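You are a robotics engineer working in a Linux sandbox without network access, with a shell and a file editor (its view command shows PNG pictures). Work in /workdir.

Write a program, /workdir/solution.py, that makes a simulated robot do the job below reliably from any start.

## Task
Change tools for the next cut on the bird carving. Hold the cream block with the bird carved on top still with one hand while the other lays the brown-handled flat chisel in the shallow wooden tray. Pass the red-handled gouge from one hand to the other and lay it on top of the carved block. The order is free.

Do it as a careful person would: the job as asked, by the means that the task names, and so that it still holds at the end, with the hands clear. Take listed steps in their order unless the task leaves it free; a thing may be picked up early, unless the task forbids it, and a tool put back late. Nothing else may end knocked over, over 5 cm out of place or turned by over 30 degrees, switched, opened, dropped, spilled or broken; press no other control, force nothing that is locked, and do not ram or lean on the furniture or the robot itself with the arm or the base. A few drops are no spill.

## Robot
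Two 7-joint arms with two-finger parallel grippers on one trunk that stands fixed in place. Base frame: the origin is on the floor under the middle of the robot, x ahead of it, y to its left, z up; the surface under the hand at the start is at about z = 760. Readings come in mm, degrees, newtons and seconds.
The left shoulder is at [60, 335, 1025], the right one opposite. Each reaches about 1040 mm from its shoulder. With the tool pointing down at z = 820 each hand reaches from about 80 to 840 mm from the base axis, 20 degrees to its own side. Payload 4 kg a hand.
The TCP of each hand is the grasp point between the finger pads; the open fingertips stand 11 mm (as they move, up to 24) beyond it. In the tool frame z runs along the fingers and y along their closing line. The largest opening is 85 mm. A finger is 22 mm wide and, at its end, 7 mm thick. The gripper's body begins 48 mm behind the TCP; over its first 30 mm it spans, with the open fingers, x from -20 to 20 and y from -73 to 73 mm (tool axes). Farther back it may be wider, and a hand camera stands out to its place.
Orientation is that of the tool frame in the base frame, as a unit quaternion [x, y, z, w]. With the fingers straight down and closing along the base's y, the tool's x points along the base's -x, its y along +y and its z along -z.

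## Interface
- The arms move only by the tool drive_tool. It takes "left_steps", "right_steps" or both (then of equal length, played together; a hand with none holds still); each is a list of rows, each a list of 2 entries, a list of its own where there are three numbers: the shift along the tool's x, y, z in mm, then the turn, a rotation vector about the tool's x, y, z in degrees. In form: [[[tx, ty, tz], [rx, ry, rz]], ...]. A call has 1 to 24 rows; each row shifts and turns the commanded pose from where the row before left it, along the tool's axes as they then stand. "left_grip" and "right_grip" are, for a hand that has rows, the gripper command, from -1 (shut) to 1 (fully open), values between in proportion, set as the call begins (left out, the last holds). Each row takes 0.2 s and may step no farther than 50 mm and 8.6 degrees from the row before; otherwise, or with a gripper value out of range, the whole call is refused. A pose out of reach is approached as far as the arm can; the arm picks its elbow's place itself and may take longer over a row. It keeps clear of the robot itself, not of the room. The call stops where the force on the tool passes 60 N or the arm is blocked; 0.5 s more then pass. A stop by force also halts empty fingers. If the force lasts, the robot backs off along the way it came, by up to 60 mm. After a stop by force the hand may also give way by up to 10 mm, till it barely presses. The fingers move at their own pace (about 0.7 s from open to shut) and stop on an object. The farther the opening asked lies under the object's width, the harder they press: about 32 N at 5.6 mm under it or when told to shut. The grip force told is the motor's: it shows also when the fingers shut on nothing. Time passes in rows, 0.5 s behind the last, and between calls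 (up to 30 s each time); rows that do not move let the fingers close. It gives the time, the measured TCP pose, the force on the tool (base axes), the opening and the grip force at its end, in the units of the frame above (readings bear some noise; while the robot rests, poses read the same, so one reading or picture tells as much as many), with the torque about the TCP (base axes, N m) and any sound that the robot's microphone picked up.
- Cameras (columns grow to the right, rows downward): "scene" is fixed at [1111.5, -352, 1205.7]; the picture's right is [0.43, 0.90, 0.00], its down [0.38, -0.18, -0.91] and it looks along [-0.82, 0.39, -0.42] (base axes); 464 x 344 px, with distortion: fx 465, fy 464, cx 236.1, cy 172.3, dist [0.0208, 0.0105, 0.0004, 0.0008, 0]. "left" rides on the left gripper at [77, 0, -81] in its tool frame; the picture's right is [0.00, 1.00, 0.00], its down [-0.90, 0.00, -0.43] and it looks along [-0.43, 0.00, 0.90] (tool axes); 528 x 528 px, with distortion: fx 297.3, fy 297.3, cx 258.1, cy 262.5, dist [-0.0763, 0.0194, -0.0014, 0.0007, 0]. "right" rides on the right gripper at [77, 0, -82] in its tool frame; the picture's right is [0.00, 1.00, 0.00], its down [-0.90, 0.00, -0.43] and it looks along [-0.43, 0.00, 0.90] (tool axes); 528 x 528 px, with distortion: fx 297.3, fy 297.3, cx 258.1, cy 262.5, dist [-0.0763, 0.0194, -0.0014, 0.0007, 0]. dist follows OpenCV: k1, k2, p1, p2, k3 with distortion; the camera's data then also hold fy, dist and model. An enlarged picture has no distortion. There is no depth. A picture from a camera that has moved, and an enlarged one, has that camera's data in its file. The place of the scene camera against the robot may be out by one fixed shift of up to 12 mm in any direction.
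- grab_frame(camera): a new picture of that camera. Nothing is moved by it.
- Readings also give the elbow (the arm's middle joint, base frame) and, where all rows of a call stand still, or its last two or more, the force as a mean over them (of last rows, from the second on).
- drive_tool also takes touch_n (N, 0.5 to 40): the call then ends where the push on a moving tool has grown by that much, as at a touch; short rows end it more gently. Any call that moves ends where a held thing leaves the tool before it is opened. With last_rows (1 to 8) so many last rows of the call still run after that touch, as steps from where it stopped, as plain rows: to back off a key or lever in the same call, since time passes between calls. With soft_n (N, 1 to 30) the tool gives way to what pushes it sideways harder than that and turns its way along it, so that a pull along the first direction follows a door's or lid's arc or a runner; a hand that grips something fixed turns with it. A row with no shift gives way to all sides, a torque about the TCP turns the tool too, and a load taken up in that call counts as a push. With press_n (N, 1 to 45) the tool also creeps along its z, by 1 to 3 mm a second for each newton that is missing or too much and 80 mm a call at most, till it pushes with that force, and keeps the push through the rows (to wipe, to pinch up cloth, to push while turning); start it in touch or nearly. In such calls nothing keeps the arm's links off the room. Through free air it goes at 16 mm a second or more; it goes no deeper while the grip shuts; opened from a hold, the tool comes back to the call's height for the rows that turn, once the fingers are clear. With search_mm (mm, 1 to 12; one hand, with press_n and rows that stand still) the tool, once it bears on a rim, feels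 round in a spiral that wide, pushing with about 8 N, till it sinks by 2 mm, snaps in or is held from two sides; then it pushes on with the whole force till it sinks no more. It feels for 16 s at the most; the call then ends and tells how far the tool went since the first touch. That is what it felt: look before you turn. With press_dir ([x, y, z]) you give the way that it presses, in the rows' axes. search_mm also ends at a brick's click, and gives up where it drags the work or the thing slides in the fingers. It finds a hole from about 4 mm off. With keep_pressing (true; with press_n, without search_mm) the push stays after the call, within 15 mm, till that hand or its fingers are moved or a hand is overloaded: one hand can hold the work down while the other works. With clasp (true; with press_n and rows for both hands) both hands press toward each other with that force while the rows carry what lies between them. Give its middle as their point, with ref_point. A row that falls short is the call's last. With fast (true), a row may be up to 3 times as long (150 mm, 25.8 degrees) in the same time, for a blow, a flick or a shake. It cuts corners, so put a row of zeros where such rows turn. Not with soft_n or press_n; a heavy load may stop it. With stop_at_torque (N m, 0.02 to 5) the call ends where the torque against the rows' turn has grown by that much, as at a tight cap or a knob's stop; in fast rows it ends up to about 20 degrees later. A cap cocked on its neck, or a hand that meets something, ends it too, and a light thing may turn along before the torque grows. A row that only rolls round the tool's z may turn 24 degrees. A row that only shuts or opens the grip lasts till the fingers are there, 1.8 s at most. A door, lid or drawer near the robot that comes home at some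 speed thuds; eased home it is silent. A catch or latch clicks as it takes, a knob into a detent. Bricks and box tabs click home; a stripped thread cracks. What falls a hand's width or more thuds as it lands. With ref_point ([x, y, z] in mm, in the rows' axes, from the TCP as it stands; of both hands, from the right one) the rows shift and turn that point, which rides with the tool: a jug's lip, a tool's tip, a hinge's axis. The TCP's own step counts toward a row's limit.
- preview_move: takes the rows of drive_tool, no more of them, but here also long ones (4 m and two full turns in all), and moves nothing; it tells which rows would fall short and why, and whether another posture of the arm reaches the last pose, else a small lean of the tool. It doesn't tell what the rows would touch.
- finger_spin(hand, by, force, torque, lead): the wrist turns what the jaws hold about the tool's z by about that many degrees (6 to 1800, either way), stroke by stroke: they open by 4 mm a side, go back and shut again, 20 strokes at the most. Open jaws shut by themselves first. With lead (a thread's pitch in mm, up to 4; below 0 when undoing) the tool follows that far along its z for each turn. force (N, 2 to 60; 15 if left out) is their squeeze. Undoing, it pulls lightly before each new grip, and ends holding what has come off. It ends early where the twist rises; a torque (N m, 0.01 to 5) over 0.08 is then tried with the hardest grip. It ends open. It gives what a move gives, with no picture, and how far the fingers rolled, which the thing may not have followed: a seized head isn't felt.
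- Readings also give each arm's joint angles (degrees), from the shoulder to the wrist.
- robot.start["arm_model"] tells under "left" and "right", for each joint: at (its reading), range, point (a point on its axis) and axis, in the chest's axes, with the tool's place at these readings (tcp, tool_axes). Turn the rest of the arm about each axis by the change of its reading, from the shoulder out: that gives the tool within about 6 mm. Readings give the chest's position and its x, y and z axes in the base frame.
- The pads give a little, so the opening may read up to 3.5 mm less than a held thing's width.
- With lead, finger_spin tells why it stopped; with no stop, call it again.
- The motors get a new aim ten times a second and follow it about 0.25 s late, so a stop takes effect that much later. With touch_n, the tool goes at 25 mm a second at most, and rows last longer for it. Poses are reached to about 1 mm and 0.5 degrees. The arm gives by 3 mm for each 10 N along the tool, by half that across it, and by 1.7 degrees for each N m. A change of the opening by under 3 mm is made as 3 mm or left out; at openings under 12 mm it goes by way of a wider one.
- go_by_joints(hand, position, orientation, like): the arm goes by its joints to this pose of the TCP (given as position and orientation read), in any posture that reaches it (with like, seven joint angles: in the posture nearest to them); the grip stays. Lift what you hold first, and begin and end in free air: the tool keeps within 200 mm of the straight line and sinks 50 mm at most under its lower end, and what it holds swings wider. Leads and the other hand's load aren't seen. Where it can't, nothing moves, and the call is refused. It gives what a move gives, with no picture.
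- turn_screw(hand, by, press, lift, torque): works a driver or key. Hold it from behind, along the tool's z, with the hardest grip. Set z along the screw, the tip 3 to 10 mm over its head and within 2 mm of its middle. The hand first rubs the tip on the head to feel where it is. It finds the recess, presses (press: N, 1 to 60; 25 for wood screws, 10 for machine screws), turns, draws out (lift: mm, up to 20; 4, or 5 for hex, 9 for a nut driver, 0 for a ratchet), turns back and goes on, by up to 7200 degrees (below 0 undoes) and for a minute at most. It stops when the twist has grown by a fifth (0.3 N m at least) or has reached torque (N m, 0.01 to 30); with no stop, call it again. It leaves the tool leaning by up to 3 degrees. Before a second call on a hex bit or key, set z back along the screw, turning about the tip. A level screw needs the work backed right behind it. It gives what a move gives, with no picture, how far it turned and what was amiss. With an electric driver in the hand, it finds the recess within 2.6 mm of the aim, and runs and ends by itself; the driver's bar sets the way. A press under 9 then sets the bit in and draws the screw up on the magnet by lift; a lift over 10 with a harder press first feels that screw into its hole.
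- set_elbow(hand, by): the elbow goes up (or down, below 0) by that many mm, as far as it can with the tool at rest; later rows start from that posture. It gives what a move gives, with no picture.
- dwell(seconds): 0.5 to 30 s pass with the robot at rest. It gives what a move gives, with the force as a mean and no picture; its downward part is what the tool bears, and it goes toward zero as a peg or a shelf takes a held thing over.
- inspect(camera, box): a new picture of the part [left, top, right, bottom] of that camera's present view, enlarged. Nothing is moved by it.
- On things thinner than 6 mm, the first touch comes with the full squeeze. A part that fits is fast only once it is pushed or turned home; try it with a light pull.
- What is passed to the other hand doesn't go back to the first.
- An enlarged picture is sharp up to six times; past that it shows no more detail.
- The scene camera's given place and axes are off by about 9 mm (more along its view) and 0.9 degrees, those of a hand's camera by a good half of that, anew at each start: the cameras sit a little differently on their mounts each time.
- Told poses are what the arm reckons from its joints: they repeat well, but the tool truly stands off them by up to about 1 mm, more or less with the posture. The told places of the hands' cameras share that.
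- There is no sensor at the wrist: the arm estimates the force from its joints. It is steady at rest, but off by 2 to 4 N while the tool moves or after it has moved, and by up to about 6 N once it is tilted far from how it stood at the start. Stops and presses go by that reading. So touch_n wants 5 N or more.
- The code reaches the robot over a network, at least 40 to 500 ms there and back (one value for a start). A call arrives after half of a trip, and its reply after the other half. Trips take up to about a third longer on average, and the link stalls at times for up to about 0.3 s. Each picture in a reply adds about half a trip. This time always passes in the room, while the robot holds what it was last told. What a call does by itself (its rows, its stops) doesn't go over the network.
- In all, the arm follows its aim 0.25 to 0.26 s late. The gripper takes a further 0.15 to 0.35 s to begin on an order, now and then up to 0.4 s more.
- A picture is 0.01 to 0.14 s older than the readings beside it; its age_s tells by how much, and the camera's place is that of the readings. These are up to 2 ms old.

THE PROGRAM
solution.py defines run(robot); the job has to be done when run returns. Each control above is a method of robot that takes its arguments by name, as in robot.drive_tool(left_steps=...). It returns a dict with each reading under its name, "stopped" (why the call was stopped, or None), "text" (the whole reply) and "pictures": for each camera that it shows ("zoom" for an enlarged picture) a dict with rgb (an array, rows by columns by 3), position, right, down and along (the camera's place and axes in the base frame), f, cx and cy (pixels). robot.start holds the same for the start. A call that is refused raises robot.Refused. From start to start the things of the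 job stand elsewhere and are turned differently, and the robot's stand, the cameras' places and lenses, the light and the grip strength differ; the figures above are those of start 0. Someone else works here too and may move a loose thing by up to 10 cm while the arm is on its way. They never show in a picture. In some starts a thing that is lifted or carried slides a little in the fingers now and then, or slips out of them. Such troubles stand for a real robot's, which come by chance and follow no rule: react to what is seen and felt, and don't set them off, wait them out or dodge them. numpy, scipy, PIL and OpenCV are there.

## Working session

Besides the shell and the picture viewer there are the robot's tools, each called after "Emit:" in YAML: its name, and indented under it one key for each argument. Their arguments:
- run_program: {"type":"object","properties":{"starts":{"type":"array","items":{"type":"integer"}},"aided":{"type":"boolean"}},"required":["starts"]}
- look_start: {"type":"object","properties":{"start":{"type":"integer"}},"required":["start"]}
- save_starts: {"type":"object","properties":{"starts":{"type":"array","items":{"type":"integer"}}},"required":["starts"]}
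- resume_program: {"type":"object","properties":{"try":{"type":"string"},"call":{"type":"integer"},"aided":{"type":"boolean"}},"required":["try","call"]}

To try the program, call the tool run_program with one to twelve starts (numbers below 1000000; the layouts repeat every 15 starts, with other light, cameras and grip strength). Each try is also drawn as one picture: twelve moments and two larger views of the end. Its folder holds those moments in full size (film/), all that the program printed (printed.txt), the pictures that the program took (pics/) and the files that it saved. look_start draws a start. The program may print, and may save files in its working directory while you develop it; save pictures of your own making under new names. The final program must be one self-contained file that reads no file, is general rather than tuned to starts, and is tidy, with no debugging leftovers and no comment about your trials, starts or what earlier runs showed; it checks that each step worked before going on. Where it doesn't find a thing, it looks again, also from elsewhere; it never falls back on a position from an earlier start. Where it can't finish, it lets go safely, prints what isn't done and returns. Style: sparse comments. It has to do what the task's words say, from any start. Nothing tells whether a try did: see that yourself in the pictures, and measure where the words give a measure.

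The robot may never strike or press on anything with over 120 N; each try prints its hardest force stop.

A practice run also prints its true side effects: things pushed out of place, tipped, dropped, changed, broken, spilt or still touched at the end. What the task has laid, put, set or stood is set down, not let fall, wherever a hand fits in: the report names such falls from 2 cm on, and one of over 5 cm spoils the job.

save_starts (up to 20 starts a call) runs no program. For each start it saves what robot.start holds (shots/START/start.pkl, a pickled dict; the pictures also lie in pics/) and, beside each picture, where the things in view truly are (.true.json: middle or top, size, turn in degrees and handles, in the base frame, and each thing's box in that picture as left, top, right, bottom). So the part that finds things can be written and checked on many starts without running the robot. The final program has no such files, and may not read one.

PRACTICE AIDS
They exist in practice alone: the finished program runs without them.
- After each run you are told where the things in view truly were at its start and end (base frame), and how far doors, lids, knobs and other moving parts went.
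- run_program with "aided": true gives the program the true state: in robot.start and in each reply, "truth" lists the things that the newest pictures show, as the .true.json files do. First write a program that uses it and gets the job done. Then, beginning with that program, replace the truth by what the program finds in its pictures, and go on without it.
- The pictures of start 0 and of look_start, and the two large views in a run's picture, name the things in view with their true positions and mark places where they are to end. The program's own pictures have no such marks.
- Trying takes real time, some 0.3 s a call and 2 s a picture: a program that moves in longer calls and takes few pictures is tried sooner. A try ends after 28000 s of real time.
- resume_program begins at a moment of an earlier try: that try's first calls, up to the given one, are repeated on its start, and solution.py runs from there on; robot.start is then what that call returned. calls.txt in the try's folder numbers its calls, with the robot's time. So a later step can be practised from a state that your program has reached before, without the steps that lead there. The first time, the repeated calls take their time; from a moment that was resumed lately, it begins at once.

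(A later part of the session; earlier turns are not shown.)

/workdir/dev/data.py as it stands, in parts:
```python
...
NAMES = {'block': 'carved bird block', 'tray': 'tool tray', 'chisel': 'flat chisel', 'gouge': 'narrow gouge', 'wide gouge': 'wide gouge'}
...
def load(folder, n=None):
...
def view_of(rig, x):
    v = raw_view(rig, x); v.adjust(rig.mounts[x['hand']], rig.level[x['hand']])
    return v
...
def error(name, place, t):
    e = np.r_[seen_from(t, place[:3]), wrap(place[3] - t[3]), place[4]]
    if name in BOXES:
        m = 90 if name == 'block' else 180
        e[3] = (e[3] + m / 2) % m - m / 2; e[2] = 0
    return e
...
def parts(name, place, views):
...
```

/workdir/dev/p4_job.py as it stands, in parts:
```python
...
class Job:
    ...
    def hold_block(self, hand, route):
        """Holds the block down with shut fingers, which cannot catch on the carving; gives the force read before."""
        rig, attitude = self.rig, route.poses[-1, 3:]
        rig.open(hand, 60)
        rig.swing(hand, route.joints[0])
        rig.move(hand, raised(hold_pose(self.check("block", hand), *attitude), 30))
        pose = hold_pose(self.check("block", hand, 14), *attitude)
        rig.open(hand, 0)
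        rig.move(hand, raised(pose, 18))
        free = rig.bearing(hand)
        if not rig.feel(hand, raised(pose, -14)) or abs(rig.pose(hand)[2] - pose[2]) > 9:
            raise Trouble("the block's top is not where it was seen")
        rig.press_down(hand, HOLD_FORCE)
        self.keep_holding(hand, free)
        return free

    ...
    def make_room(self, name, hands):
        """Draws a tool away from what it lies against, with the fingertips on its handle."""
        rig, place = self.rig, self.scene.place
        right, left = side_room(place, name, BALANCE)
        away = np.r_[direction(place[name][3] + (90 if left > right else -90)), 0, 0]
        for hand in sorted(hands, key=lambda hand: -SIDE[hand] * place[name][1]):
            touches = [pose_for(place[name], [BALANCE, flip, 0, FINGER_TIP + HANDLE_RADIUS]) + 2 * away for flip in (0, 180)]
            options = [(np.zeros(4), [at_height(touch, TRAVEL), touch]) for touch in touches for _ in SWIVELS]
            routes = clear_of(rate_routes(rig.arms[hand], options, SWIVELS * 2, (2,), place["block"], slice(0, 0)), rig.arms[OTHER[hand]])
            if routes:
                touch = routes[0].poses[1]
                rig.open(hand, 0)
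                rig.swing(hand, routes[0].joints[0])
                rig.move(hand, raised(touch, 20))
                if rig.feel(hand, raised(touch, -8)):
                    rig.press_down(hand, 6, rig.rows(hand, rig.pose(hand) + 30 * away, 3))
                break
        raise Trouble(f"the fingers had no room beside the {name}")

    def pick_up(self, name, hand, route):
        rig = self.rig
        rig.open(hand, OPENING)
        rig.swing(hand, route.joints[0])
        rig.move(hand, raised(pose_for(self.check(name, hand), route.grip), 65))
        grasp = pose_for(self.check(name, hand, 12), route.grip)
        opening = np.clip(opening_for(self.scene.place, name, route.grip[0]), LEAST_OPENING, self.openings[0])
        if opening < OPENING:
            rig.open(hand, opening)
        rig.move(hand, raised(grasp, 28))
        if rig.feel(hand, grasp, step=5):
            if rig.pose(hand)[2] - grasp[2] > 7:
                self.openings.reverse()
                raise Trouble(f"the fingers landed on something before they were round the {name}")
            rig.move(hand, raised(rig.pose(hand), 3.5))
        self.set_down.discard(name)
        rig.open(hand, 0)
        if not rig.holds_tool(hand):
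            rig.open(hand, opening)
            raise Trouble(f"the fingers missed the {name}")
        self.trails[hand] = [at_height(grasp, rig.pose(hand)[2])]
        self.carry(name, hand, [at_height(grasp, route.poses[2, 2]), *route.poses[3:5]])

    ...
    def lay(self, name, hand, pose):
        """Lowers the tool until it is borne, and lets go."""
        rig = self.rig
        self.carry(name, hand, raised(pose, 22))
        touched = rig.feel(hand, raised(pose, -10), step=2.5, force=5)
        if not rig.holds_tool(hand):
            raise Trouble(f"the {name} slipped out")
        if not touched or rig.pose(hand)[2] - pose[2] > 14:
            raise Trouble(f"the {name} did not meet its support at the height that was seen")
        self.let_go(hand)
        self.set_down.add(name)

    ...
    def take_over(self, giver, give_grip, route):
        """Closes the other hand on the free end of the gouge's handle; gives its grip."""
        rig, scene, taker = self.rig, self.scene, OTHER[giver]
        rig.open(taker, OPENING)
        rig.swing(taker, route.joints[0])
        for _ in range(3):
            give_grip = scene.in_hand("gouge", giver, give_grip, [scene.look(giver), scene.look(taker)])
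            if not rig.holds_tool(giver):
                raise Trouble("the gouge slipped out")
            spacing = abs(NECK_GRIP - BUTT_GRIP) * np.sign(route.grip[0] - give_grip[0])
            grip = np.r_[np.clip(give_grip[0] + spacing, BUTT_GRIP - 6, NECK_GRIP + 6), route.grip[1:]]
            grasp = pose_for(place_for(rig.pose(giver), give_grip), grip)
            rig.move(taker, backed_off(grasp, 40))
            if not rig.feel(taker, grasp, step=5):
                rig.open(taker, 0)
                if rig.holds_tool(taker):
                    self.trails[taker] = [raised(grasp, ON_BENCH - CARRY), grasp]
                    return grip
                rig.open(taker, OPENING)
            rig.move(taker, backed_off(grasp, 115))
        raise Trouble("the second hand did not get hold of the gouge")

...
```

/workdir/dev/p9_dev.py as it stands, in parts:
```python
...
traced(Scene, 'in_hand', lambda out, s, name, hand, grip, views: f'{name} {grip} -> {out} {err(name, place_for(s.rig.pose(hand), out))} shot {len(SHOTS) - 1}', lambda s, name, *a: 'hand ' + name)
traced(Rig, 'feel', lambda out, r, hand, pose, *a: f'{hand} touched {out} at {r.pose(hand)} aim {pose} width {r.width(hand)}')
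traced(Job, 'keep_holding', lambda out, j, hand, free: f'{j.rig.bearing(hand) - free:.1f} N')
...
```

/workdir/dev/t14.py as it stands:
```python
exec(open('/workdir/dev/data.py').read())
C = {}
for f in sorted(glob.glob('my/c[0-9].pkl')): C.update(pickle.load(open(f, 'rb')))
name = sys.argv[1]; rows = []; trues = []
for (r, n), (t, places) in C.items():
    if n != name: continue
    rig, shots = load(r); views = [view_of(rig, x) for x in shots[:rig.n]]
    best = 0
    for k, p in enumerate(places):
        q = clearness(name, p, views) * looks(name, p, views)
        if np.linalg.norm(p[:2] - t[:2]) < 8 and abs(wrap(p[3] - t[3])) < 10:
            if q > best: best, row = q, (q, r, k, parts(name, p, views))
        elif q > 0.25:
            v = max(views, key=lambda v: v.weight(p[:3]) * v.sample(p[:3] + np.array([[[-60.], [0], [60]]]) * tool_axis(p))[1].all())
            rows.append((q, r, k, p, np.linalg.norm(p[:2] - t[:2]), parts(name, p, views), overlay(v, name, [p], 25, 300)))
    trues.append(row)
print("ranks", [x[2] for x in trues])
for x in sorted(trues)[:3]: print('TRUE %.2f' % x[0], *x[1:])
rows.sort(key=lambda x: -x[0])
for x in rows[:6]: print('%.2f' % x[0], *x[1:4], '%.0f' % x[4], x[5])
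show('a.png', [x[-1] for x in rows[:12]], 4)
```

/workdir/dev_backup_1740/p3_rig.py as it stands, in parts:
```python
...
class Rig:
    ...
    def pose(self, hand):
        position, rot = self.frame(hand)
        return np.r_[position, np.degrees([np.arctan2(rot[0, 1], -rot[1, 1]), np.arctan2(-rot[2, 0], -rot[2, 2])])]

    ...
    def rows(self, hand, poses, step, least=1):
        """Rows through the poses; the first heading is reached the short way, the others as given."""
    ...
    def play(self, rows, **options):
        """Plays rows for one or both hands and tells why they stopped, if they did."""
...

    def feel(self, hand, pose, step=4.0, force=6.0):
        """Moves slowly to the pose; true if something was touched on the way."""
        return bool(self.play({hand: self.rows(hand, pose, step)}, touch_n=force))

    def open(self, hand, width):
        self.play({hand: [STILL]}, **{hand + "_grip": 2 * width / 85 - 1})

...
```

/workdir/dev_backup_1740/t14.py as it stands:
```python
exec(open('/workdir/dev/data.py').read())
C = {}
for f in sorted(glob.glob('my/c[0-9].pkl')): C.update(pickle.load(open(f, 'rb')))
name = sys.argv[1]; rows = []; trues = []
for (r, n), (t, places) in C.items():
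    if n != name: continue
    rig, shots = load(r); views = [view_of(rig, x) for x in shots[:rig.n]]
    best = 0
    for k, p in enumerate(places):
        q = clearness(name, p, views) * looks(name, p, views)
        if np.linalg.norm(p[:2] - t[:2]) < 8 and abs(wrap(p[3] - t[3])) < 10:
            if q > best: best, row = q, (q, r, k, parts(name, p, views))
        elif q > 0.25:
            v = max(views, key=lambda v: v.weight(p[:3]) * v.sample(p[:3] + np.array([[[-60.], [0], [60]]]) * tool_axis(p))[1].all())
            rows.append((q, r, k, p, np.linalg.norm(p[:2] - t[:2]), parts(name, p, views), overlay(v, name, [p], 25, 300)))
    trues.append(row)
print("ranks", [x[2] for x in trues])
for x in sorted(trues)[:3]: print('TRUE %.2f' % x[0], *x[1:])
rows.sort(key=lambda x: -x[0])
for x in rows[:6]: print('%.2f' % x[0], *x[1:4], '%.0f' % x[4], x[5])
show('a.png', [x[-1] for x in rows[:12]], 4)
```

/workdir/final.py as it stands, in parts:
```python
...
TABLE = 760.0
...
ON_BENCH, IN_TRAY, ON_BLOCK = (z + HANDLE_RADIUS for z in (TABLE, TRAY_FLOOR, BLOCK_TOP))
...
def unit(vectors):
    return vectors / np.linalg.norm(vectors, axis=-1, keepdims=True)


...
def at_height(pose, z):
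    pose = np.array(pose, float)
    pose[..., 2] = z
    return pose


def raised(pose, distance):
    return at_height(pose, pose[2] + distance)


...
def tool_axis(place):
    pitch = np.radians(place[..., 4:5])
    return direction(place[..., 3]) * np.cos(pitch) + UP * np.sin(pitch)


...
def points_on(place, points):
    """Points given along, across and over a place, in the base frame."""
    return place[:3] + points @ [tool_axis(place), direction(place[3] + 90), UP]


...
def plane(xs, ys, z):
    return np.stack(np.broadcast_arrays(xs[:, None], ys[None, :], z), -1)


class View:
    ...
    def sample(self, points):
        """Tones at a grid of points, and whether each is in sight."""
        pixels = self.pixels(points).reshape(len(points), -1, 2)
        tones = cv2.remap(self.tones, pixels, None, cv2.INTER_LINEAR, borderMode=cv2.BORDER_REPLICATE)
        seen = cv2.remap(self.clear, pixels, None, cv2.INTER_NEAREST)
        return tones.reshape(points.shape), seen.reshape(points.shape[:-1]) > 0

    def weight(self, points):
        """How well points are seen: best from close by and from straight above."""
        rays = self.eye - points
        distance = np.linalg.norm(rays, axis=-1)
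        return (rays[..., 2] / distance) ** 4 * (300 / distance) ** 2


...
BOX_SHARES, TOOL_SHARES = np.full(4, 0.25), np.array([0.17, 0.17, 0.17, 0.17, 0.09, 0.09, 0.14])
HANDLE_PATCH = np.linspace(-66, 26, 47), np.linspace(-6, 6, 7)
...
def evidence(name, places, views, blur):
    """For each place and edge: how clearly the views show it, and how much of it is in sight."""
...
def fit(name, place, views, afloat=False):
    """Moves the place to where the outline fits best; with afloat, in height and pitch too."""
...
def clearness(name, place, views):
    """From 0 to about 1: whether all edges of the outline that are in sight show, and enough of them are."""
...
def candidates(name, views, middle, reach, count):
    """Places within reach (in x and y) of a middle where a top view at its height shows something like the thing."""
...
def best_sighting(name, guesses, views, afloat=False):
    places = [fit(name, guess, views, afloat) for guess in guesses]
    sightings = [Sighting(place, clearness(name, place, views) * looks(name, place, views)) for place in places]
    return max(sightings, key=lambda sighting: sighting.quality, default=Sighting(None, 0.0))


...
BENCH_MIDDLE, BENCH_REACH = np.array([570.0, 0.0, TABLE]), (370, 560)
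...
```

```bash
cd /workdir; cp -r dev dev_backup_2100; python - <<'E'
import re
def sub(f, a, b):
    s = open(f).read(); assert s.count(a) == 1, (f, a, s.count(a)); open(f, 'w').write(s.replace(a, b))
sub('dev/p3_rig.py', '''    def feel(self, hand, pose, step=4.0, force=6.0):
        """Moves slowly to the pose; true if something was touched on the way."""
        return bool(self.play({hand: self.rows(hand, pose, step)}, touch_n=force))
''', '''    def feel(self, hand, pose, below=0.0, step=4.0, force=6.0):
        """Moves slowly down to the pose, or below it; gives how far over the pose it touched something, else None.

        The force reading is rough in motion, so an early touch counts only when it comes twice at one spot.
        """
        last = np.inf
        while self.play({hand: self.rows(hand, raised(pose, -below), step)}, touch_n=force):
            early = self.pose(hand)[2] - pose[2]
            if early < 4 or last - early < 2:
                return early
            last = early
        return None
''')
J = 'dev/p4_job.py'
sub(J, '''        if not rig.feel(hand, raised(pose, -14)) or abs(rig.pose(hand)[2] - pose[2]) > 9:
''', '''        early = rig.feel(hand, pose, below=14)
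        if early is None or abs(early) > 9:
''')
sub(J, '''if rig.feel(hand, raised(touch, -8)):''', '''if rig.feel(hand, touch, below=8) is not None:''')
sub(J, '''        if rig.feel(hand, grasp, step=5):
            if rig.pose(hand)[2] - grasp[2] > 7:
''', '''        early = rig.feel(hand, grasp, step=5)
        if early is not None:
            if early > 7:
''')
sub(J, '''        touched = rig.feel(hand, raised(pose, -10), step=2.5, force=5)
''', '''        early = rig.feel(hand, pose, below=10, step=2.5, force=5)
''')
sub(J, '''if not touched or rig.pose(hand)[2] - pose[2] > 14:''', '''if early is None or early > 14:''')
sub(J, '''if not rig.feel(taker, grasp, step=5):''', '''if rig.feel(taker, grasp, step=5) is None:''')
sub('dev/p9_dev.py', '''f'{hand} touched {out} at''', '''f'{hand} early {None if out is None else round(out, 1)} at''')
E
ls my/c[0-9].pkl; sed -n 1,200p runs/013_start38/log.txt | cut -c1-160 | sed -n '/forced\|plan_pass/,$p' | head -30; cat runs/013_start38/printed.txt | head
```

```text
my/c0.pkl
my/c1.pkl
plan_pass giver left grip [ 9.   0.  18.  17.8] 0.78 at [494.5 100.  831.9 360.   18. ] take [-55.  180.   24.   15.6] 0.82 (2.1s)
check gouge q 0.84 [446.   80.  770.5 180.8   0. ] err [ 1.  -0.  -0.5 -0.2  0. ] shot 29 (0.0s)
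check gouge q 0.84 [446.   80.  770.5 180.8   0. ] err [ 1.  -0.  -0.5 -0.2  0. ] shot 30 (0.0s)
feel left touched False at [ 430.7   80.1  787.3 -179.1   17.9] aim [431.5  79.8 787.4 180.8  18. ] width 47.7 (0.0s)
in_hand gouge [ 9.   0.  18.  17.8] -> [ 9.   0.  20.  17.8] [479.5  99.6 814.7  -0.    2.1] err [ 1.5 -0.4  0.7 -0.   2.1] shot 32 (0.1s)
feel right touched False at [418.8  98.9 827.1 179.9  26.1] aim [417.7  99.6 826.7 180.   26.1] width 48.3 (0.0s)
in_hand gouge [-55.  180.   24.   15.6] -> [-53.5 180.   24.   17.6] [ 733.4 -199.3  864.  -351.6   -0. ] err [ 1.5  0.4 -1.   0.4 -0. ] shot 33 (0.0s)
check block q 0.74 [ 734.5 -200.1  818.     6.     0. ] err [-0.8  1.6  0.  -2.   0. ] shot 33 (0.0s)
recover t 242.1 (0.0s)
tour t 263.1 shots 46 (0.4s)
search block q 0.92 [ 734.  -199.6  818.     8.     0. ] err [-0.3  2.1  0.   0.   0. ] (0.1s)
search tray q 0.97 [ 401.4 -141.3  782.     9.6    0. ] err [ 0.7  0.1  0.  -0.4  0. ] (0.1s)
search wide gouge q 0.82 [393.1 -95.6 773.5 191.2   0. ] err [ 0.6 -1.6 -2.5 -0.8  0. ] (0.4s)
search chisel q 0.84 [ 403.3 -158.   775.5    9.6    0. ] err [-1.7  0.3 -0.5 -0.4  0. ] (0.4s)
search gouge q 0.59 [ 652.  -217.   794.5   12.6   14. ] err [-0.8  1.2 -8.5  2.6 14. ] (15.9s)
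tour t 300.8 shots 58 (0.4s)
search block q 0.93 [ 734.  -199.6  818.     8.     0. ] err [-0.3  2.1  0.   0.   0. ] (0.1s)
search tray q 0.96 [ 400.9 -141.3  782.     9.6    0. ] err [ 1.2  0.1  0.  -0.4  0. ] (0.1s)
search wide gouge q 0.81 [393.3 -96.6 776.5 191.2  -1. ] err [ 0.6 -0.6  0.5 -0.8 -1. ] (0.8s)
search chisel q 0.80 [ 403.3 -158.   775.5    9.6    0. ] err [-1.7  0.3 -0.5 -0.4  0. ] (0.8s)
search gouge q 0.45 [ 657.7 -221.3  784.5    5.8   13. ] err [  4.1  -4.1 -18.5  -4.2  13. ] (22.2s)
recover t 327.3 (0.0s)
tour t 346.8 shots 70 (0.4s)
search block q 0.93 [ 733.9 -199.1  818.     7.6    0. ] err [ 0.2  2.1  0.  -0.4  0. ] (0.1s)
search tray q 0.97 [ 401.4 -141.3  782.     9.6    0. ] err [ 0.7  0.1  0.  -0.4  0. ] (0.1s)
search wide gouge q 0.83 [393.3 -96.6 775.5 191.2  -1. ] err [ 0.6 -0.6 -0.5 -0.8 -1. ] (0.4s)
search chisel q 0.83 [ 403.3 -158.   775.5   10.     0. ] err [-1.7  0.3 -0.5  0.   0. ] (0.4s)
search gouge q 0.64 [ 646.6 -217.9  812.5    7.8   18. ] err [-6.3  1.2  9.5 -2.2 18. ] (15.8s)
tour t 383.5 shots 82 (0.4s)
search block q 0.93 [ 734.  -199.6  818.     8.     0. ] err [-0.3  2.1  0.   0.   0. ] (0.1s)
With the gouge: forced drop.
With the gouge: not found: gouge.
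With the gouge: not found: gouge.
With the gouge: not found: gouge.
With the gouge: not found: gouge.
With the gouge: not found: gouge.
With the gouge: not found: gouge.
With the gouge: not found: gouge.
With the gouge: not found: gouge.
With the gouge: not found: gouge.
```

```bash
cd /workdir; cat > dev/t33.py <<'E'
exec(open('/workdir/dev/data.py').read())
def true_place(shots, name):
    for x in shots[::-1]:
        for t in x['truth']:
            if t['name'] == NAMES[name] and 'yaw' in t: return np.array(t['centre'] + [t['yaw'], 0], float), t
def tours(shots):
    out, i = [], 0
    while i < len(shots):
        if shots[i]['tag'] == 'tour' and i + 12 <= len(shots) and all(x['tag'] == 'tour' for x in shots[i:i + 12]): out.append(i); i += 12
        else: i += 1
    return out
if __name__ == '__main__' and sys.argv[0].endswith('t33.py'):
    for r in sorted(glob.glob('runs/013_*')):
        D = pickle.load(open(r + '/shots.pkl', 'rb')); shots = D['shots']
        print(r, len(shots), [x['tag'][:1] for x in shots[:0]])
        last = None
        for i in tours(shots)[:12]:
            S = shots[i:i + 12]
            row = [(n, true_place(S, n)[0][:4].round().tolist(), true_place(S, n)[1]['tilt']) for n in ('chisel', 'gouge') if true_place(S, n)]
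            if row != last: print('  ', i, row)
            last = row
E
python dev/t33.py
```

```text
runs/013_start30 77 []
   0 [('chisel', [659.0, 71.0, 771.0, -25.0], 0), ('gouge', [450.0, 86.0, 771.0, -88.0], 0)]
   17 [('chisel', [665.0, 75.0, 771.0, -25.0], 0), ('gouge', [450.0, 86.0, 771.0, -88.0], 0)]
   34 [('chisel', [474.0, -194.0, 776.0, 9.0], 0), ('gouge', [450.0, 86.0, 771.0, -88.0], 0)]
   48 [('chisel', [474.0, -194.0, 776.0, 9.0], 0), ('gouge', [464.0, 106.0, 771.0, -2.0], 180)]
   65 [('chisel', [474.0, -194.0, 776.0, 9.0], 0), ('gouge', [661.0, -135.0, 832.0, -30.0], 180)]
runs/013_start31 232 []
   0 [('chisel', [559.0, 71.0, 771.0, -25.0], 0), ('gouge', [349.0, 336.0, 771.0, 43.0], 0)]
   17 [('chisel', [243.0, -73.0, 771.0, 73.0], 0), ('gouge', [349.0, 336.0, 771.0, 43.0], 0)]
   29 [('chisel', [235.0, -70.0, 771.0, 73.0], 45), ('gouge', [349.0, 336.0, 771.0, 43.0], 0)]
   57 [('chisel', [231.0, -68.0, 771.0, 67.0], 45), ('gouge', [349.0, 336.0, 771.0, 43.0], 0)]
   81 [('chisel', [183.0, 1.0, 57.0, 108.0], 135), ('gouge', [349.0, 336.0, 771.0, 43.0], 0)]
runs/013_start32 91 []
   0 [('chisel', [659.0, 21.0, 771.0, -25.0], 0), ('gouge', [458.0, 124.0, 771.0, 134.0], 0)]
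   16 [('chisel', [559.0, 13.0, 771.0, -30.0], 0), ('gouge', [458.0, 124.0, 771.0, 134.0], 0)]
   33 [('chisel', [490.0, -189.0, 776.0, -134.0], 90), ('gouge', [458.0, 124.0, 771.0, 134.0], 0)]
   50 [('chisel', [505.0, -204.0, 776.0, -104.0], 90), ('gouge', [458.0, 124.0, 771.0, 134.0], 0)]
   79 [('chisel', [505.0, -204.0, 776.0, -104.0], 90), ('gouge', [817.0, -88.0, 832.0, 17.0], 0)]
runs/013_start36 521 []
   0 [('chisel', [559.0, -29.0, 771.0, -25.0], 0), ('gouge', [336.0, 202.0, 771.0, 30.0], 0)]
   17 [('chisel', [349.0, 193.0, 789.0, -83.0], 55), ('gouge', [336.0, 202.0, 771.0, 30.0], 0)]
runs/013_start37 46 []
   0 [('chisel', [609.0, 21.0, 771.0, -25.0], 0), ('gouge', [333.0, 117.0, 771.0, 113.0], 0)]
   17 [('chisel', [416.0, -327.0, 776.0, -23.0], 0), ('gouge', [333.0, 117.0, 771.0, 113.0], 0)]
   34 [('chisel', [416.0, -327.0, 776.0, -23.0], 0), ('gouge', [739.0, -157.0, 832.0, 51.0], 0)]
runs/013_start38 277 []
   0 [('chisel', [609.0, 21.0, 771.0, -25.0], 0), ('gouge', [447.0, 80.0, 771.0, -179.0], 0)]
   17 [('chisel', [405.0, -158.0, 776.0, 10.0], 0), ('gouge', [447.0, 80.0, 771.0, -179.0], 0)]
   34 [('chisel', [405.0, -158.0, 776.0, 10.0], 0), ('gouge', [653.0, -218.0, 803.0, 10.0], 51)]
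   85 [('chisel', [405.0, -158.0, 776.0, 10.0], 0), ('gouge', [828.0, -189.0, 800.0, 21.0], 58)]
runs/013_start40 78 []
   0 [('chisel', [559.0, -29.0, 771.0, -25.0], 0), ('gouge', [289.0, 189.0, 771.0, -170.0], 0)]
   17 [('chisel', [266.0, -33.0, 785.0, 10.0], 14), ('gouge', [289.0, 189.0, 771.0, -170.0], 0)]
   34 [('chisel', [319.0, -25.0, 776.0, 11.0], 0), ('gouge', [289.0, 189.0, 771.0, -170.0], 0)]
   51 [('chisel', [319.0, -25.0, 776.0, 11.0], 0), ('gouge', [461.0, -231.0, 771.0, -67.0], 45)]
   66 [('chisel', [319.0, -25.0, 776.0, 11.0], 0), ('gouge', [640.0, -225.0, 832.0, -45.0], 45)]
runs/013_start44 154 []
   0 [('chisel', [609.0, 21.0, 771.0, -25.0], 0), ('gouge', [329.0, 242.0, 771.0, 52.0], 0)]
   16 [('chisel', [549.0, 61.0, 771.0, -24.0], 0), ('gouge', [329.0, 242.0, 771.0, 52.0], 0)]
   32 [('chisel', [480.0, 61.0, 771.0, -47.0], 135), ('gouge', [329.0, 242.0, 771.0, 52.0], 0)]
   48 [('chisel', [488.0, 77.0, 771.0, -60.0], 135), ('gouge', [329.0, 242.0, 771.0, 52.0], 0)]
   64 [('chisel', [462.0, 71.0, 771.0, -50.0], 45), ('gouge', [329.0, 242.0, 771.0, 52.0], 0)]
   81 [('chisel', [337.0, -134.0, 776.0, -106.0], 45), ('gouge', [329.0, 242.0, 771.0, 52.0], 0)]
   98 [('chisel', [337.0, -134.0, 776.0, -106.0], 45), ('gouge', [412.0, -158.0, 789.0, 75.0], 46)]
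   113 [('chisel', [338.0, -135.0, 776.0, -106.0], 45), ('gouge', [447.0, -182.0, 771.0, 70.0], 135)]
   142 [('chisel', [337.0, -134.0, 776.0, -106.0], 45), ('gouge', [597.0, -195.0, 832.0, 81.0], 135)]
```

```bash
cd /workdir; cat > dev/t34.py <<'E'
exec(open('/workdir/dev/t33.py').read())
CASES = [(36, 17, 'chisel'), (36, 41, 'chisel'), (36, 17, 'gouge'), (38, 34, 'gouge'), (38, 46, 'gouge'), (38, 85, 'gouge'), (38, 97, 'gouge'), (31, 17, 'chisel'), (31, 29, 'chisel'), (31, 57, 'chisel'), (40, 17, 'chisel'), (44, 98, 'gouge')]
def rate(name, places, views, blur):
    clear, sight = evidence(name, places, views, blur)
    return np.where(sight > 0, clear, 0.3) @ TOOL_SHARES
def propped(name, guess, view, views):
    axis = tool_axis(guess)
    handle = guess[:3] - 20 * axis
    ray = view.eye - handle
    upward = unit(np.cross(np.cross(axis, ray), axis))
    z, tip = np.meshgrid(np.arange(ON_BENCH, ON_BLOCK + 20, 6), np.radians(np.arange(-48, 49, 6)))
    axes = np.cos(tip).reshape(-1, 1) * axis + np.sin(tip).reshape(-1, 1) * upward
    middles = handle + ray * (z.reshape(-1, 1) - handle[2]) / ray[2] + 20 * axes
    places = np.c_[middles, np.degrees(np.arctan2(axes[:, 1], axes[:, 0])), np.degrees(np.arcsin(axes[:, 2]))]
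    return places[np.argmax(rate(name, places, views, 2.5))]
cache = {}
for s, n0, name in CASES[int(sys.argv[1])::int(sys.argv[2])]:
    r = 'runs/013_start%d' % s
    if r not in cache: cache = {r: load(r)}
    rig, shots = cache[r]
    S = shots[n0:n0 + 12]; views = [view_of(rig, x) for x in S]
    p, t = true_place(S, name)
    p = max([np.r_[p[:4], pitch] for pitch in range(-45, 46, 2)], key=lambda o: clearness(name, o, views))
    f = best_sighting(name, [p], views, True)
    print(s, n0, name, 'true', p, 'q %.2f' % f.quality, error(name, f.place, p)[:4], f.place[4])
    T = {k: true_place(shots[:12], k)[0] for k in ('block', 'tray', 'chisel', 'gouge')}
    t0 = time.time()
    areas = [(at_height(BENCH_MIDDLE, ON_BENCH), BENCH_REACH, 8), (at_height(T['tray'], IN_TRAY + 4), (170, 170), 3), (at_height(T['block'], ON_BLOCK), (170, 170), 3)]
    G = [g for a in areas for g in candidates(name, views, *a)]
    f = best_sighting(name, G, views, True)
    print('    now     q %.2f' % f.quality, error(name, f.place, p), '%.0fs' % (time.time() - t0)); t0 = time.time()
    def refit(f):
        for _ in range(4):
            g = best_sighting(name, [f.place], views, True)
            if g.quality < f.quality + 0.01: break
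            f = g
        return f
    f = refit(f)
    print('    refit   q %.2f' % f.quality, error(name, f.place, p), '%.0fs' % (time.time() - t0)); t0 = time.time()
    G2 = []
    for g in G:
        v = max(views, key=lambda v: v.weight(g[:3]) * v.sample(points_on(g, plane(*HANDLE_PATCH, 0.0)))[1].mean())
        G2.append(propped(name, g, v, views))
    f = best_sighting(name, G2, views, True)
    print('    propped q %.2f' % f.quality, error(name, f.place, p), '%.0fs' % (time.time() - t0)); t0 = time.time()
    G3 = []
    for v in views:
        spot = v.eye + v.axes[:, 2] * (TABLE + 30 - v.eye[2]) / v.axes[2, 2] - 60 * v.axes[:, 1] * [1, 1, 0]
        G3 += [propped(name, g, v, views) for g in candidates(name, [v], np.r_[spot, 0, 0], (200, 200), 2)]
    f = best_sighting(name, G3, views, True)
    print('    single  q %.2f' % f.quality, error(name, f.place, p), '%.0fs' % (time.time() - t0), flush=True)
E
export OMP_NUM_THREADS=1; python dev/t34.py 0 2 > my/o0.txt 2>&1 & OMP_NUM_THREADS=1 python dev/t34.py 1 2 > my/o1.txt 2>&1; wait; cat my/o0.txt my/o1.txt
```

```text
36 17 chisel true [349. 193. 789. -83. -23.] q 0.37 [ 2.  -0.5  1.  -1.2] -25.0
Traceback (most recent call last):
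  File "/workdir/dev/t34.py", line 26, in <module>
    T = {k: true_place(shots[:12], k)[0] for k in ('block', 'tray', 'chisel', 'gouge')}
            ~~~~~~~~~~^^^^^^^^^^^^^^^
  File "<string>", line 5, in true_place
KeyError: 'centre'
36 41 chisel true [349. 193. 789. -83. -23.] q 0.41 [-0.  -0.5 -1.  -0.8] -21.0
Traceback (most recent call last):
  File "/workdir/dev/t34.py", line 26, in <module>
    T = {k: true_place(shots[:12], k)[0] for k in ('block', 'tray', 'chisel', 'gouge')}
            ~~~~~~~~~~^^^^^^^^^^^^^^^
  File "<string>", line 5, in true_place
KeyError: 'centre'
```

```bash
cd /workdir; sed -i "s/if t\['name'\] == NAMES\[name\] and 'yaw' in t:/if t['name'] == NAMES[name] and 'yaw' in t and 'centre' in t:/" dev/t33.py; export OMP_NUM_THREADS=1; python dev/t34.py 0 2 > my/o0.txt 2>&1 & OMP_NUM_THREADS=1 python dev/t34.py 1 2 > my/o1.txt 2>&1; wait; cat my/o0.txt my/o1.txt
```

```text
36 17 chisel true [349. 193. 789. -83. -23.] q 0.37 [ 2.  -0.5  1.  -1.2] -25.0
    now     q 0.33 [396.9  85.4  -7.5   5.8   3. ] 14s
    refit   q 0.33 [396.9  85.4  -7.5   5.8   3. ] 0s
    propped q 0.35 [399.   85.1   9.6   7.   16.9] 5s
    single  q 0.32 [449.5 407.9 -20.7   3.7  -9.2] 24s
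36 17 gouge true [336. 202. 771.  30.   1.] q 0.43 [-1.   0.   0.  -0.8] -1.0
    now     q 0.42 [-1.1 -0.3  0.5 -0.4  0. ] 12s
    refit   q 0.42 [-1.1 -0.3  0.5 -0.4  0. ] 0s
    propped q 0.54 [-22.4   3.4 102.4   2.   54. ] 3s
    single  q 0.42 [-0.9 -0.2  0.5 -0.3 -0.2] 18s
38 46 gouge true [ 653. -218.  803.   10.   31.] q 0.83 [-2. -0.  1.  0.] 29.0
    now     q 0.33 [  1.9 -18.9 -39.5 -19.4  -7. ] 12s
    refit   q 0.33 [  1.9 -18.9 -39.5 -19.4  -7. ] 0s
    propped q 0.83 [-2.4 -0.4  0.4  0.2 29.2] 4s
    single  q 0.83 [-2.4  0.   1.  -0.  28.9] 19s
38 97 gouge true [ 828. -189.  800.   21.  -31.] q 0.80 [-1.   0.  -1.  -0.8] -30.0
    now     q 0.12 [ 5.1 17.  34.5 15.4  4. ] 13s
    refit   q 0.12 [ 5.1 17.  34.5 15.4  4. ] 0s
    propped q 0.12 [ 2.7 21.1 39.2 20.   7.7] 4s
    single  q 0.80 [ -0.5  -0.2  -1.1  -0.5 -30.1] 19s
31 29 chisel true [235. -70. 771.  73.  -3.] q 0.80 [-2.  -2.   8.   2.4] -12.0
    now     q 0.80 [ -2.   -1.6   7.5   2.4 -12. ] 15s
    refit   q 0.80 [ -2.   -1.6   7.5   2.4 -12. ] 0s
    propped q 0.66 [-15.1 -11.7  50.5   4.2 -19.5] 5s
    single  q 0.21 [  35.3 -578.2    1.6 -163.6   11.9] 23s
40 17 chisel true [266. -33. 785.  10. -15.] q 0.81 [-1.   0.5  0.  -1.6] -15.0
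    now     q 0.74 [-1.4 -2.8 -5.5  2.8 -9. ] 13s
    refit   q 0.74 [-1.4 -2.8 -5.5  2.8 -9. ] 0s
    propped q 0.38 [-10.5 -34.3  64.7 -21.   37.6] 5s
    single  q 0.40 [-11.  -22.   52.6 -24.2  31.1] 23s
36 41 chisel true [349. 193. 789. -83. -23.] q 0.41 [-0.  -0.5 -1.  -0.8] -21.0
    now     q 0.33 [396.9  85.4  -7.5   5.8   3. ] 14s
    refit   q 0.33 [396.9  85.4  -7.5   5.8   3. ] 0s
    propped q 0.34 [398.9  85.1   9.6   6.6  15.9] 5s
    single  q 0.32 [449.9 407.7 -20.7   4.1  -9.2] 25s
38 34 gouge true [ 653. -218.  803.   10.   29.] q 0.89 [-2.  -0.5  0.  -0.4] 29.0
    now     q 0.59 [-0.8  1.2 -8.5  2.6 14. ] 13s
    refit   q 0.89 [-1.8 -0.8 -0.5 -0.2 29. ] 1s
    propped q 0.90 [-1.9 -0.7 -0.7  0.1 29. ] 4s
    single  q 0.89 [-1.6 -0.7 -0.2 -0.2 28.7] 20s
38 85 gouge true [ 828. -189.  800.   21.  -31.] q 0.80 [-0.5 -1.  -4.  -0.8] -31.0
    now     q 0.20 [ -32.7   -6.3  -31.5 -176.4   -2. ] 13s
    refit   q 0.20 [ -32.7   -6.3  -31.5 -176.4   -2. ] 0s
    propped q 0.80 [ -1.   -1.2  -3.2  -0.8 -31.6] 4s
    single  q 0.80 [ -1.6  -1.2  -1.6  -1.1 -31.8] 17s
31 17 chisel true [243. -73. 771.  73.  -1.] q 0.86 [-0.5  0.   0.  -1.2] 0.0
    now     q 0.86 [-0.7 -0.2  0.5 -1.2  0. ] 13s
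    refit   q 0.86 [-0.7 -0.2  0.5 -1.2  0. ] 0s
    propped q 0.86 [-0.8  0.2 -0.5 -1.   0. ] 5s
    single  q 0.23 [  35.2 -569.5    1.6 -164.    11.9] 23s
31 57 chisel true [231. -68. 771.  67.  -3.] q 0.79 [-1.  -1.   0.  -2.8] -1.0
    now     q 0.79 [-1.5 -1.7  2.5 -2.  -4. ] 13s
    refit   q 0.79 [-1.5 -1.7  2.5 -2.  -4. ] 0s
    propped q 0.79 [-1.5 -1.7  2.5 -2.  -4. ] 5s
    single  q 0.23 [  95.  -575.9    0.6 -158.    11.9] 23s
44 98 gouge true [ 412. -158.  789.   75.   -1.] q 0.89 [0.  0.5 0.  0.8] -3.0
    now     q 0.89 [ 0.1  0.7 -0.5  1.  -3. ] 12s
    refit   q 0.89 [ 0.1  0.7 -0.5  1.  -3. ] 0s
    propped q 0.89 [ 0.2  0.8 -0.5  0.8 -3. ] 4s
    single  q 0.89 [-0.   1.  -0.5  0.8 -3. ] 18s
```

```bash
cd /workdir; cat > dev/t35.py <<'E'
exec(open('/workdir/dev/t33.py').read())
rig, shots = load('runs/013_start36')
for n0 in (0, 17, 29):
    S = shots[n0:n0 + 12]; views = [view_of(rig, x) for x in S]
    p, t = true_place(S, 'chisel')
    p = max([np.r_[p[:4], pitch] for pitch in range(-45, 46, 2)], key=lambda o: clearness('chisel', o, views))
    f = fit('chisel', p, views, True)
    print(n0, parts('chisel', f, views))
    print(np.array([v.level for v in views]).round(2).T.tolist(), rig.level)
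E
python dev/t35.py; python dev/t14.py chisel | cut -c1-330
```

```text
0 edges [0.75, 0.73, 0.64, 0.81, 0.92, 0.93, 0.95] sight [1.0, 1.0, 1.0, 1.0, 1.0, 1.0, 1.0] clearness 0.81 looks 0.89 like 0.98 handle [0.16, 0.08, 0.05] sd [0.03, 0.03, 0.02] steel [-0.31, -0.22, -0.19]
[[4.21999979019165, 4.360000133514404, 4.420000076293945, 4.349999904632568, 4.369999885559082, 4.46999979019165, 4.360000133514404, 4.300000190734863, 4.25, 4.360000133514404, 4.190000057220459, 4.409999847412109], [0.10000000149011612, 0.10000000149011612, 0.1899999976158142, 0.17000000178813934, 0.20000000298023224, 0.20000000298023224, 0.25, 0.1899999976158142, 0.18000000715255737, 0.18000000715255737, 0.09000000357627869, 0.09000000357627869], [0.019999999552965164, 0.029999999329447746, 0.07000000029802322, 0.07999999821186066, 0.09000000357627869, 0.10000000149011612, 0.09000000357627869, 0.07000000029802322, 0.05000000074505806, 0.07000000029802322, 0.009999999776482582, 0.03999999910593033]] {'left': array([4.3, 0.2, 0.1], dtype=float32), 'right': array([4.4, 0.2, 0.1], dtype=float32)}
17 edges [0.8, 0.77, 0.73, 0.63, 0.63, 0.84, 0.7] sight [1.0, 1.0, 1.0, 1.0, 1.0, 1.0, 1.0] clearness 0.72 looks 0.51 like 0.54 handle [0.08, -0.04, -0.01] sd [0.06, 0.01, 0.01] steel [-0.33, -0.27, -0.2]
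[[4.239999771118164, 4.28000020980835, 4.309999942779541, 4.380000114440918, 4.489999771118164, 4.420000076293945, 4.400000095367432, 4.360000133514404, 4.230000019073486, 4.340000152587891, 4.190000057220459, 4.440000057220459], [0.09000000357627869, 0.09000000357627869, 0.20000000298023224, 0.18000000715255737, 0.20000000298023224, 0.20999999344348907, 0.25, 0.1899999976158142, 0.18000000715255737, 0.18000000715255737, 0.07999999821186066, 0.09000000357627869], [0.009999999776482582, 0.029999999329447746, 0.07999999821186066, 0.07999999821186066, 0.09000000357627869, 0.10000000149011612, 0.09000000357627869, 0.07000000029802322, 0.05000000074505806, 0.07000000029802322, 0.009999999776482582, 0.03999999910593033]] {'left': array([4.3, 0.2, 0.1], dtype=float32), 'right': array([4.4, 0.2, 0.1], dtype=float32)}
29 edges [0.81, 0.76, 0.63, 0.62, 0.63, 0.83, 0.61] sight [1.0, 1.0, 1.0, 1.0, 1.0, 1.0, 1.0] clearness 0.69 looks 0.58 like 0.61 handle [0.06, -0.04, -0.02] sd [0.07, 0.01, 0.01] steel [-0.34, -0.27, -0.21]
[[4.170000076293945, 4.269999980926514, 4.380000114440918, 4.429999828338623, 4.429999828338623, 4.400000095367432, 4.340000152587891, 4.269999980926514, 4.28000020980835, 4.480000019073486, 4.159999847412109, 4.460000038146973], [0.029999999329447746, 0.029999999329447746, 0.20000000298023224, 0.20999999344348907, 0.23999999463558197, 0.25, 0.23999999463558197, 0.1899999976158142, 0.11999999731779099, 0.14000000059604645, 0.09000000357627869, 0.09000000357627869], [-0.05999999865889549, -0.029999999329447746, 0.07999999821186066, 0.11999999731779099, 0.11999999731779099, 0.14000000059604645, 0.07000000029802322, 0.07999999821186066, 0.019999999552965164, 0.07000000029802322, 0.009999999776482582, 0.05000000074505806]] {'left': array([4.3, 0.2, 0.1], dtype=float32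), 'right': array([4.4, 0.2, 0.1], dtype=float32)}
ranks [0, 1, 1, 1, 1, 1, 1, 0, 1, 8, 0, 1, 1, 1, 0]
TRUE 0.72 runs/006_start26 0 edges [0.82, 0.79, 0.69, 0.81, 0.9, 0.93, 0.92] sight [1.0, 1.0, 1.0, 1.0, 1.0, 1.0, 1.0] clearness 0.83 looks 0.86 like 0.97 handle [0.21, 0.04, -0.01] sd [0.04, 0.02, 0.03] steel [-0.2, -0.22, -0.21]
TRUE 0.72 runs/005_start5 1 edges [0.72, 0.79, 0.59, 0.78, 0.84, 0.91, 0.9] sight [1.0, 1.0, 1.0, 1.0, 1.0, 1.0, 1.0] clearness 0.78 looks 0.92 like 0.98 handle [0.19, 0.07, 0.03] sd [0.02, 0.02, 0.02] steel [-0.13, -0.2, -0.18]
TRUE 0.73 runs/005_start10 1 edges [0.75, 0.78, 0.56, 0.77, 0.92, 0.93, 0.92] sight [1.0, 1.0, 1.0, 1.0, 1.0, 1.0, 1.0] clearness 0.79 looks 0.93 like 0.98 handle [0.19, 0.09, 0.05] sd [0.03, 0.02, 0.02] steel [-0.21, -0.23, -0.2]
0.42 runs/005_start4 21 [ 762.6 -154.7  833.5  276.6    0. ] 269 edges [0.88, 0.21, 0.0, 0.53, 0.86, 0.65, 0.33] sight [1.0, 1.0, 0.0, 1.0, 1.0, 1.0, 1.0] clearness 0.49 looks 0.86 like 0.96 handle [-0.02, 0.05, 0.03] sd [0.04, 0.02, 0.02] steel [-0.05, -0.38, 0.05]
0.41 runs/005_start4 13 [ 802.5 -155.6  776.5  279.    -3. ] 301 edges [0.68, 0.26, 0.21, 0.87, 0.98, 0.82, 0.29] sight [1.0, 1.0, 1.0, 1.0, 1.0, 1.0, 1.0] clearness 0.50 looks 0.83 like 0.97 handle [-0.03, 0.04, 0.02] sd [0.04, 0.03, 0.03] steel [0.04, -0.58, 0.07]
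0.35 runs/006_start26 7 [846.8 146.2 774.5 301.8   5. ] 295 edges [0.25, 0.96, 0.41, 0.15, 0.47, 0.94, 0.64] sight [1.0, 1.0, 1.0, 1.0, 1.0, 1.0, 1.0] clearness 0.46 looks 0.76 like 1.00 handle [-0.11, 0.06, 0.02] sd [0.09, 0.03, 0.04] steel [-0.33, -0.08, -0.1]
0.34 runs/005_start2 21 [ 846.9 -160.5  830.5  262.2    0. ] 261 edges [0.54, 0.28, 0.5, 0.93, 0.78, 0.98, 0.24] sight [1.0, 0.75, 1.0, 1.0, 1.0, 1.0, 1.0] clearness 0.53 looks 0.65 like 0.99 handle [0.09, 0.07, 0.04] sd [0.05, 0.02, 0.02] steel [-0.12, -0.06, 0.04]
0.32 runs/005_start13 2 [ 425.6 -331.9  772.5  108.4   -4. ] 354 edges [0.54, 0.88, 0.19, 0.27, 0.53, 0.99, 0.46] sight [1.0, 1.0, 1.0, 1.0, 1.0, 1.0, 1.0] clearness 0.48 looks 0.66 like 0.97 handle [-0.2, 0.07, 0.03] sd [0.14, 0.03, 0.05] steel [-0.63, -0.08, -0.19]
0.32 runs/005_start1 16 [249.5 -24.  796.5 269.2 -10. ] 324 edges [0.81, 0.34, 0.22, 0.14, 0.35, 0.89, 0.79] sight [1.0, 1.0, 1.0, 1.0, 1.0, 1.0, 1.0] clearness 0.42 looks 0.76 like 0.94 handle [-0.01, 0.04, 0.03] sd [0.09, 0.02, 0.02] steel [-0.46, -0.05, -0.1]
```

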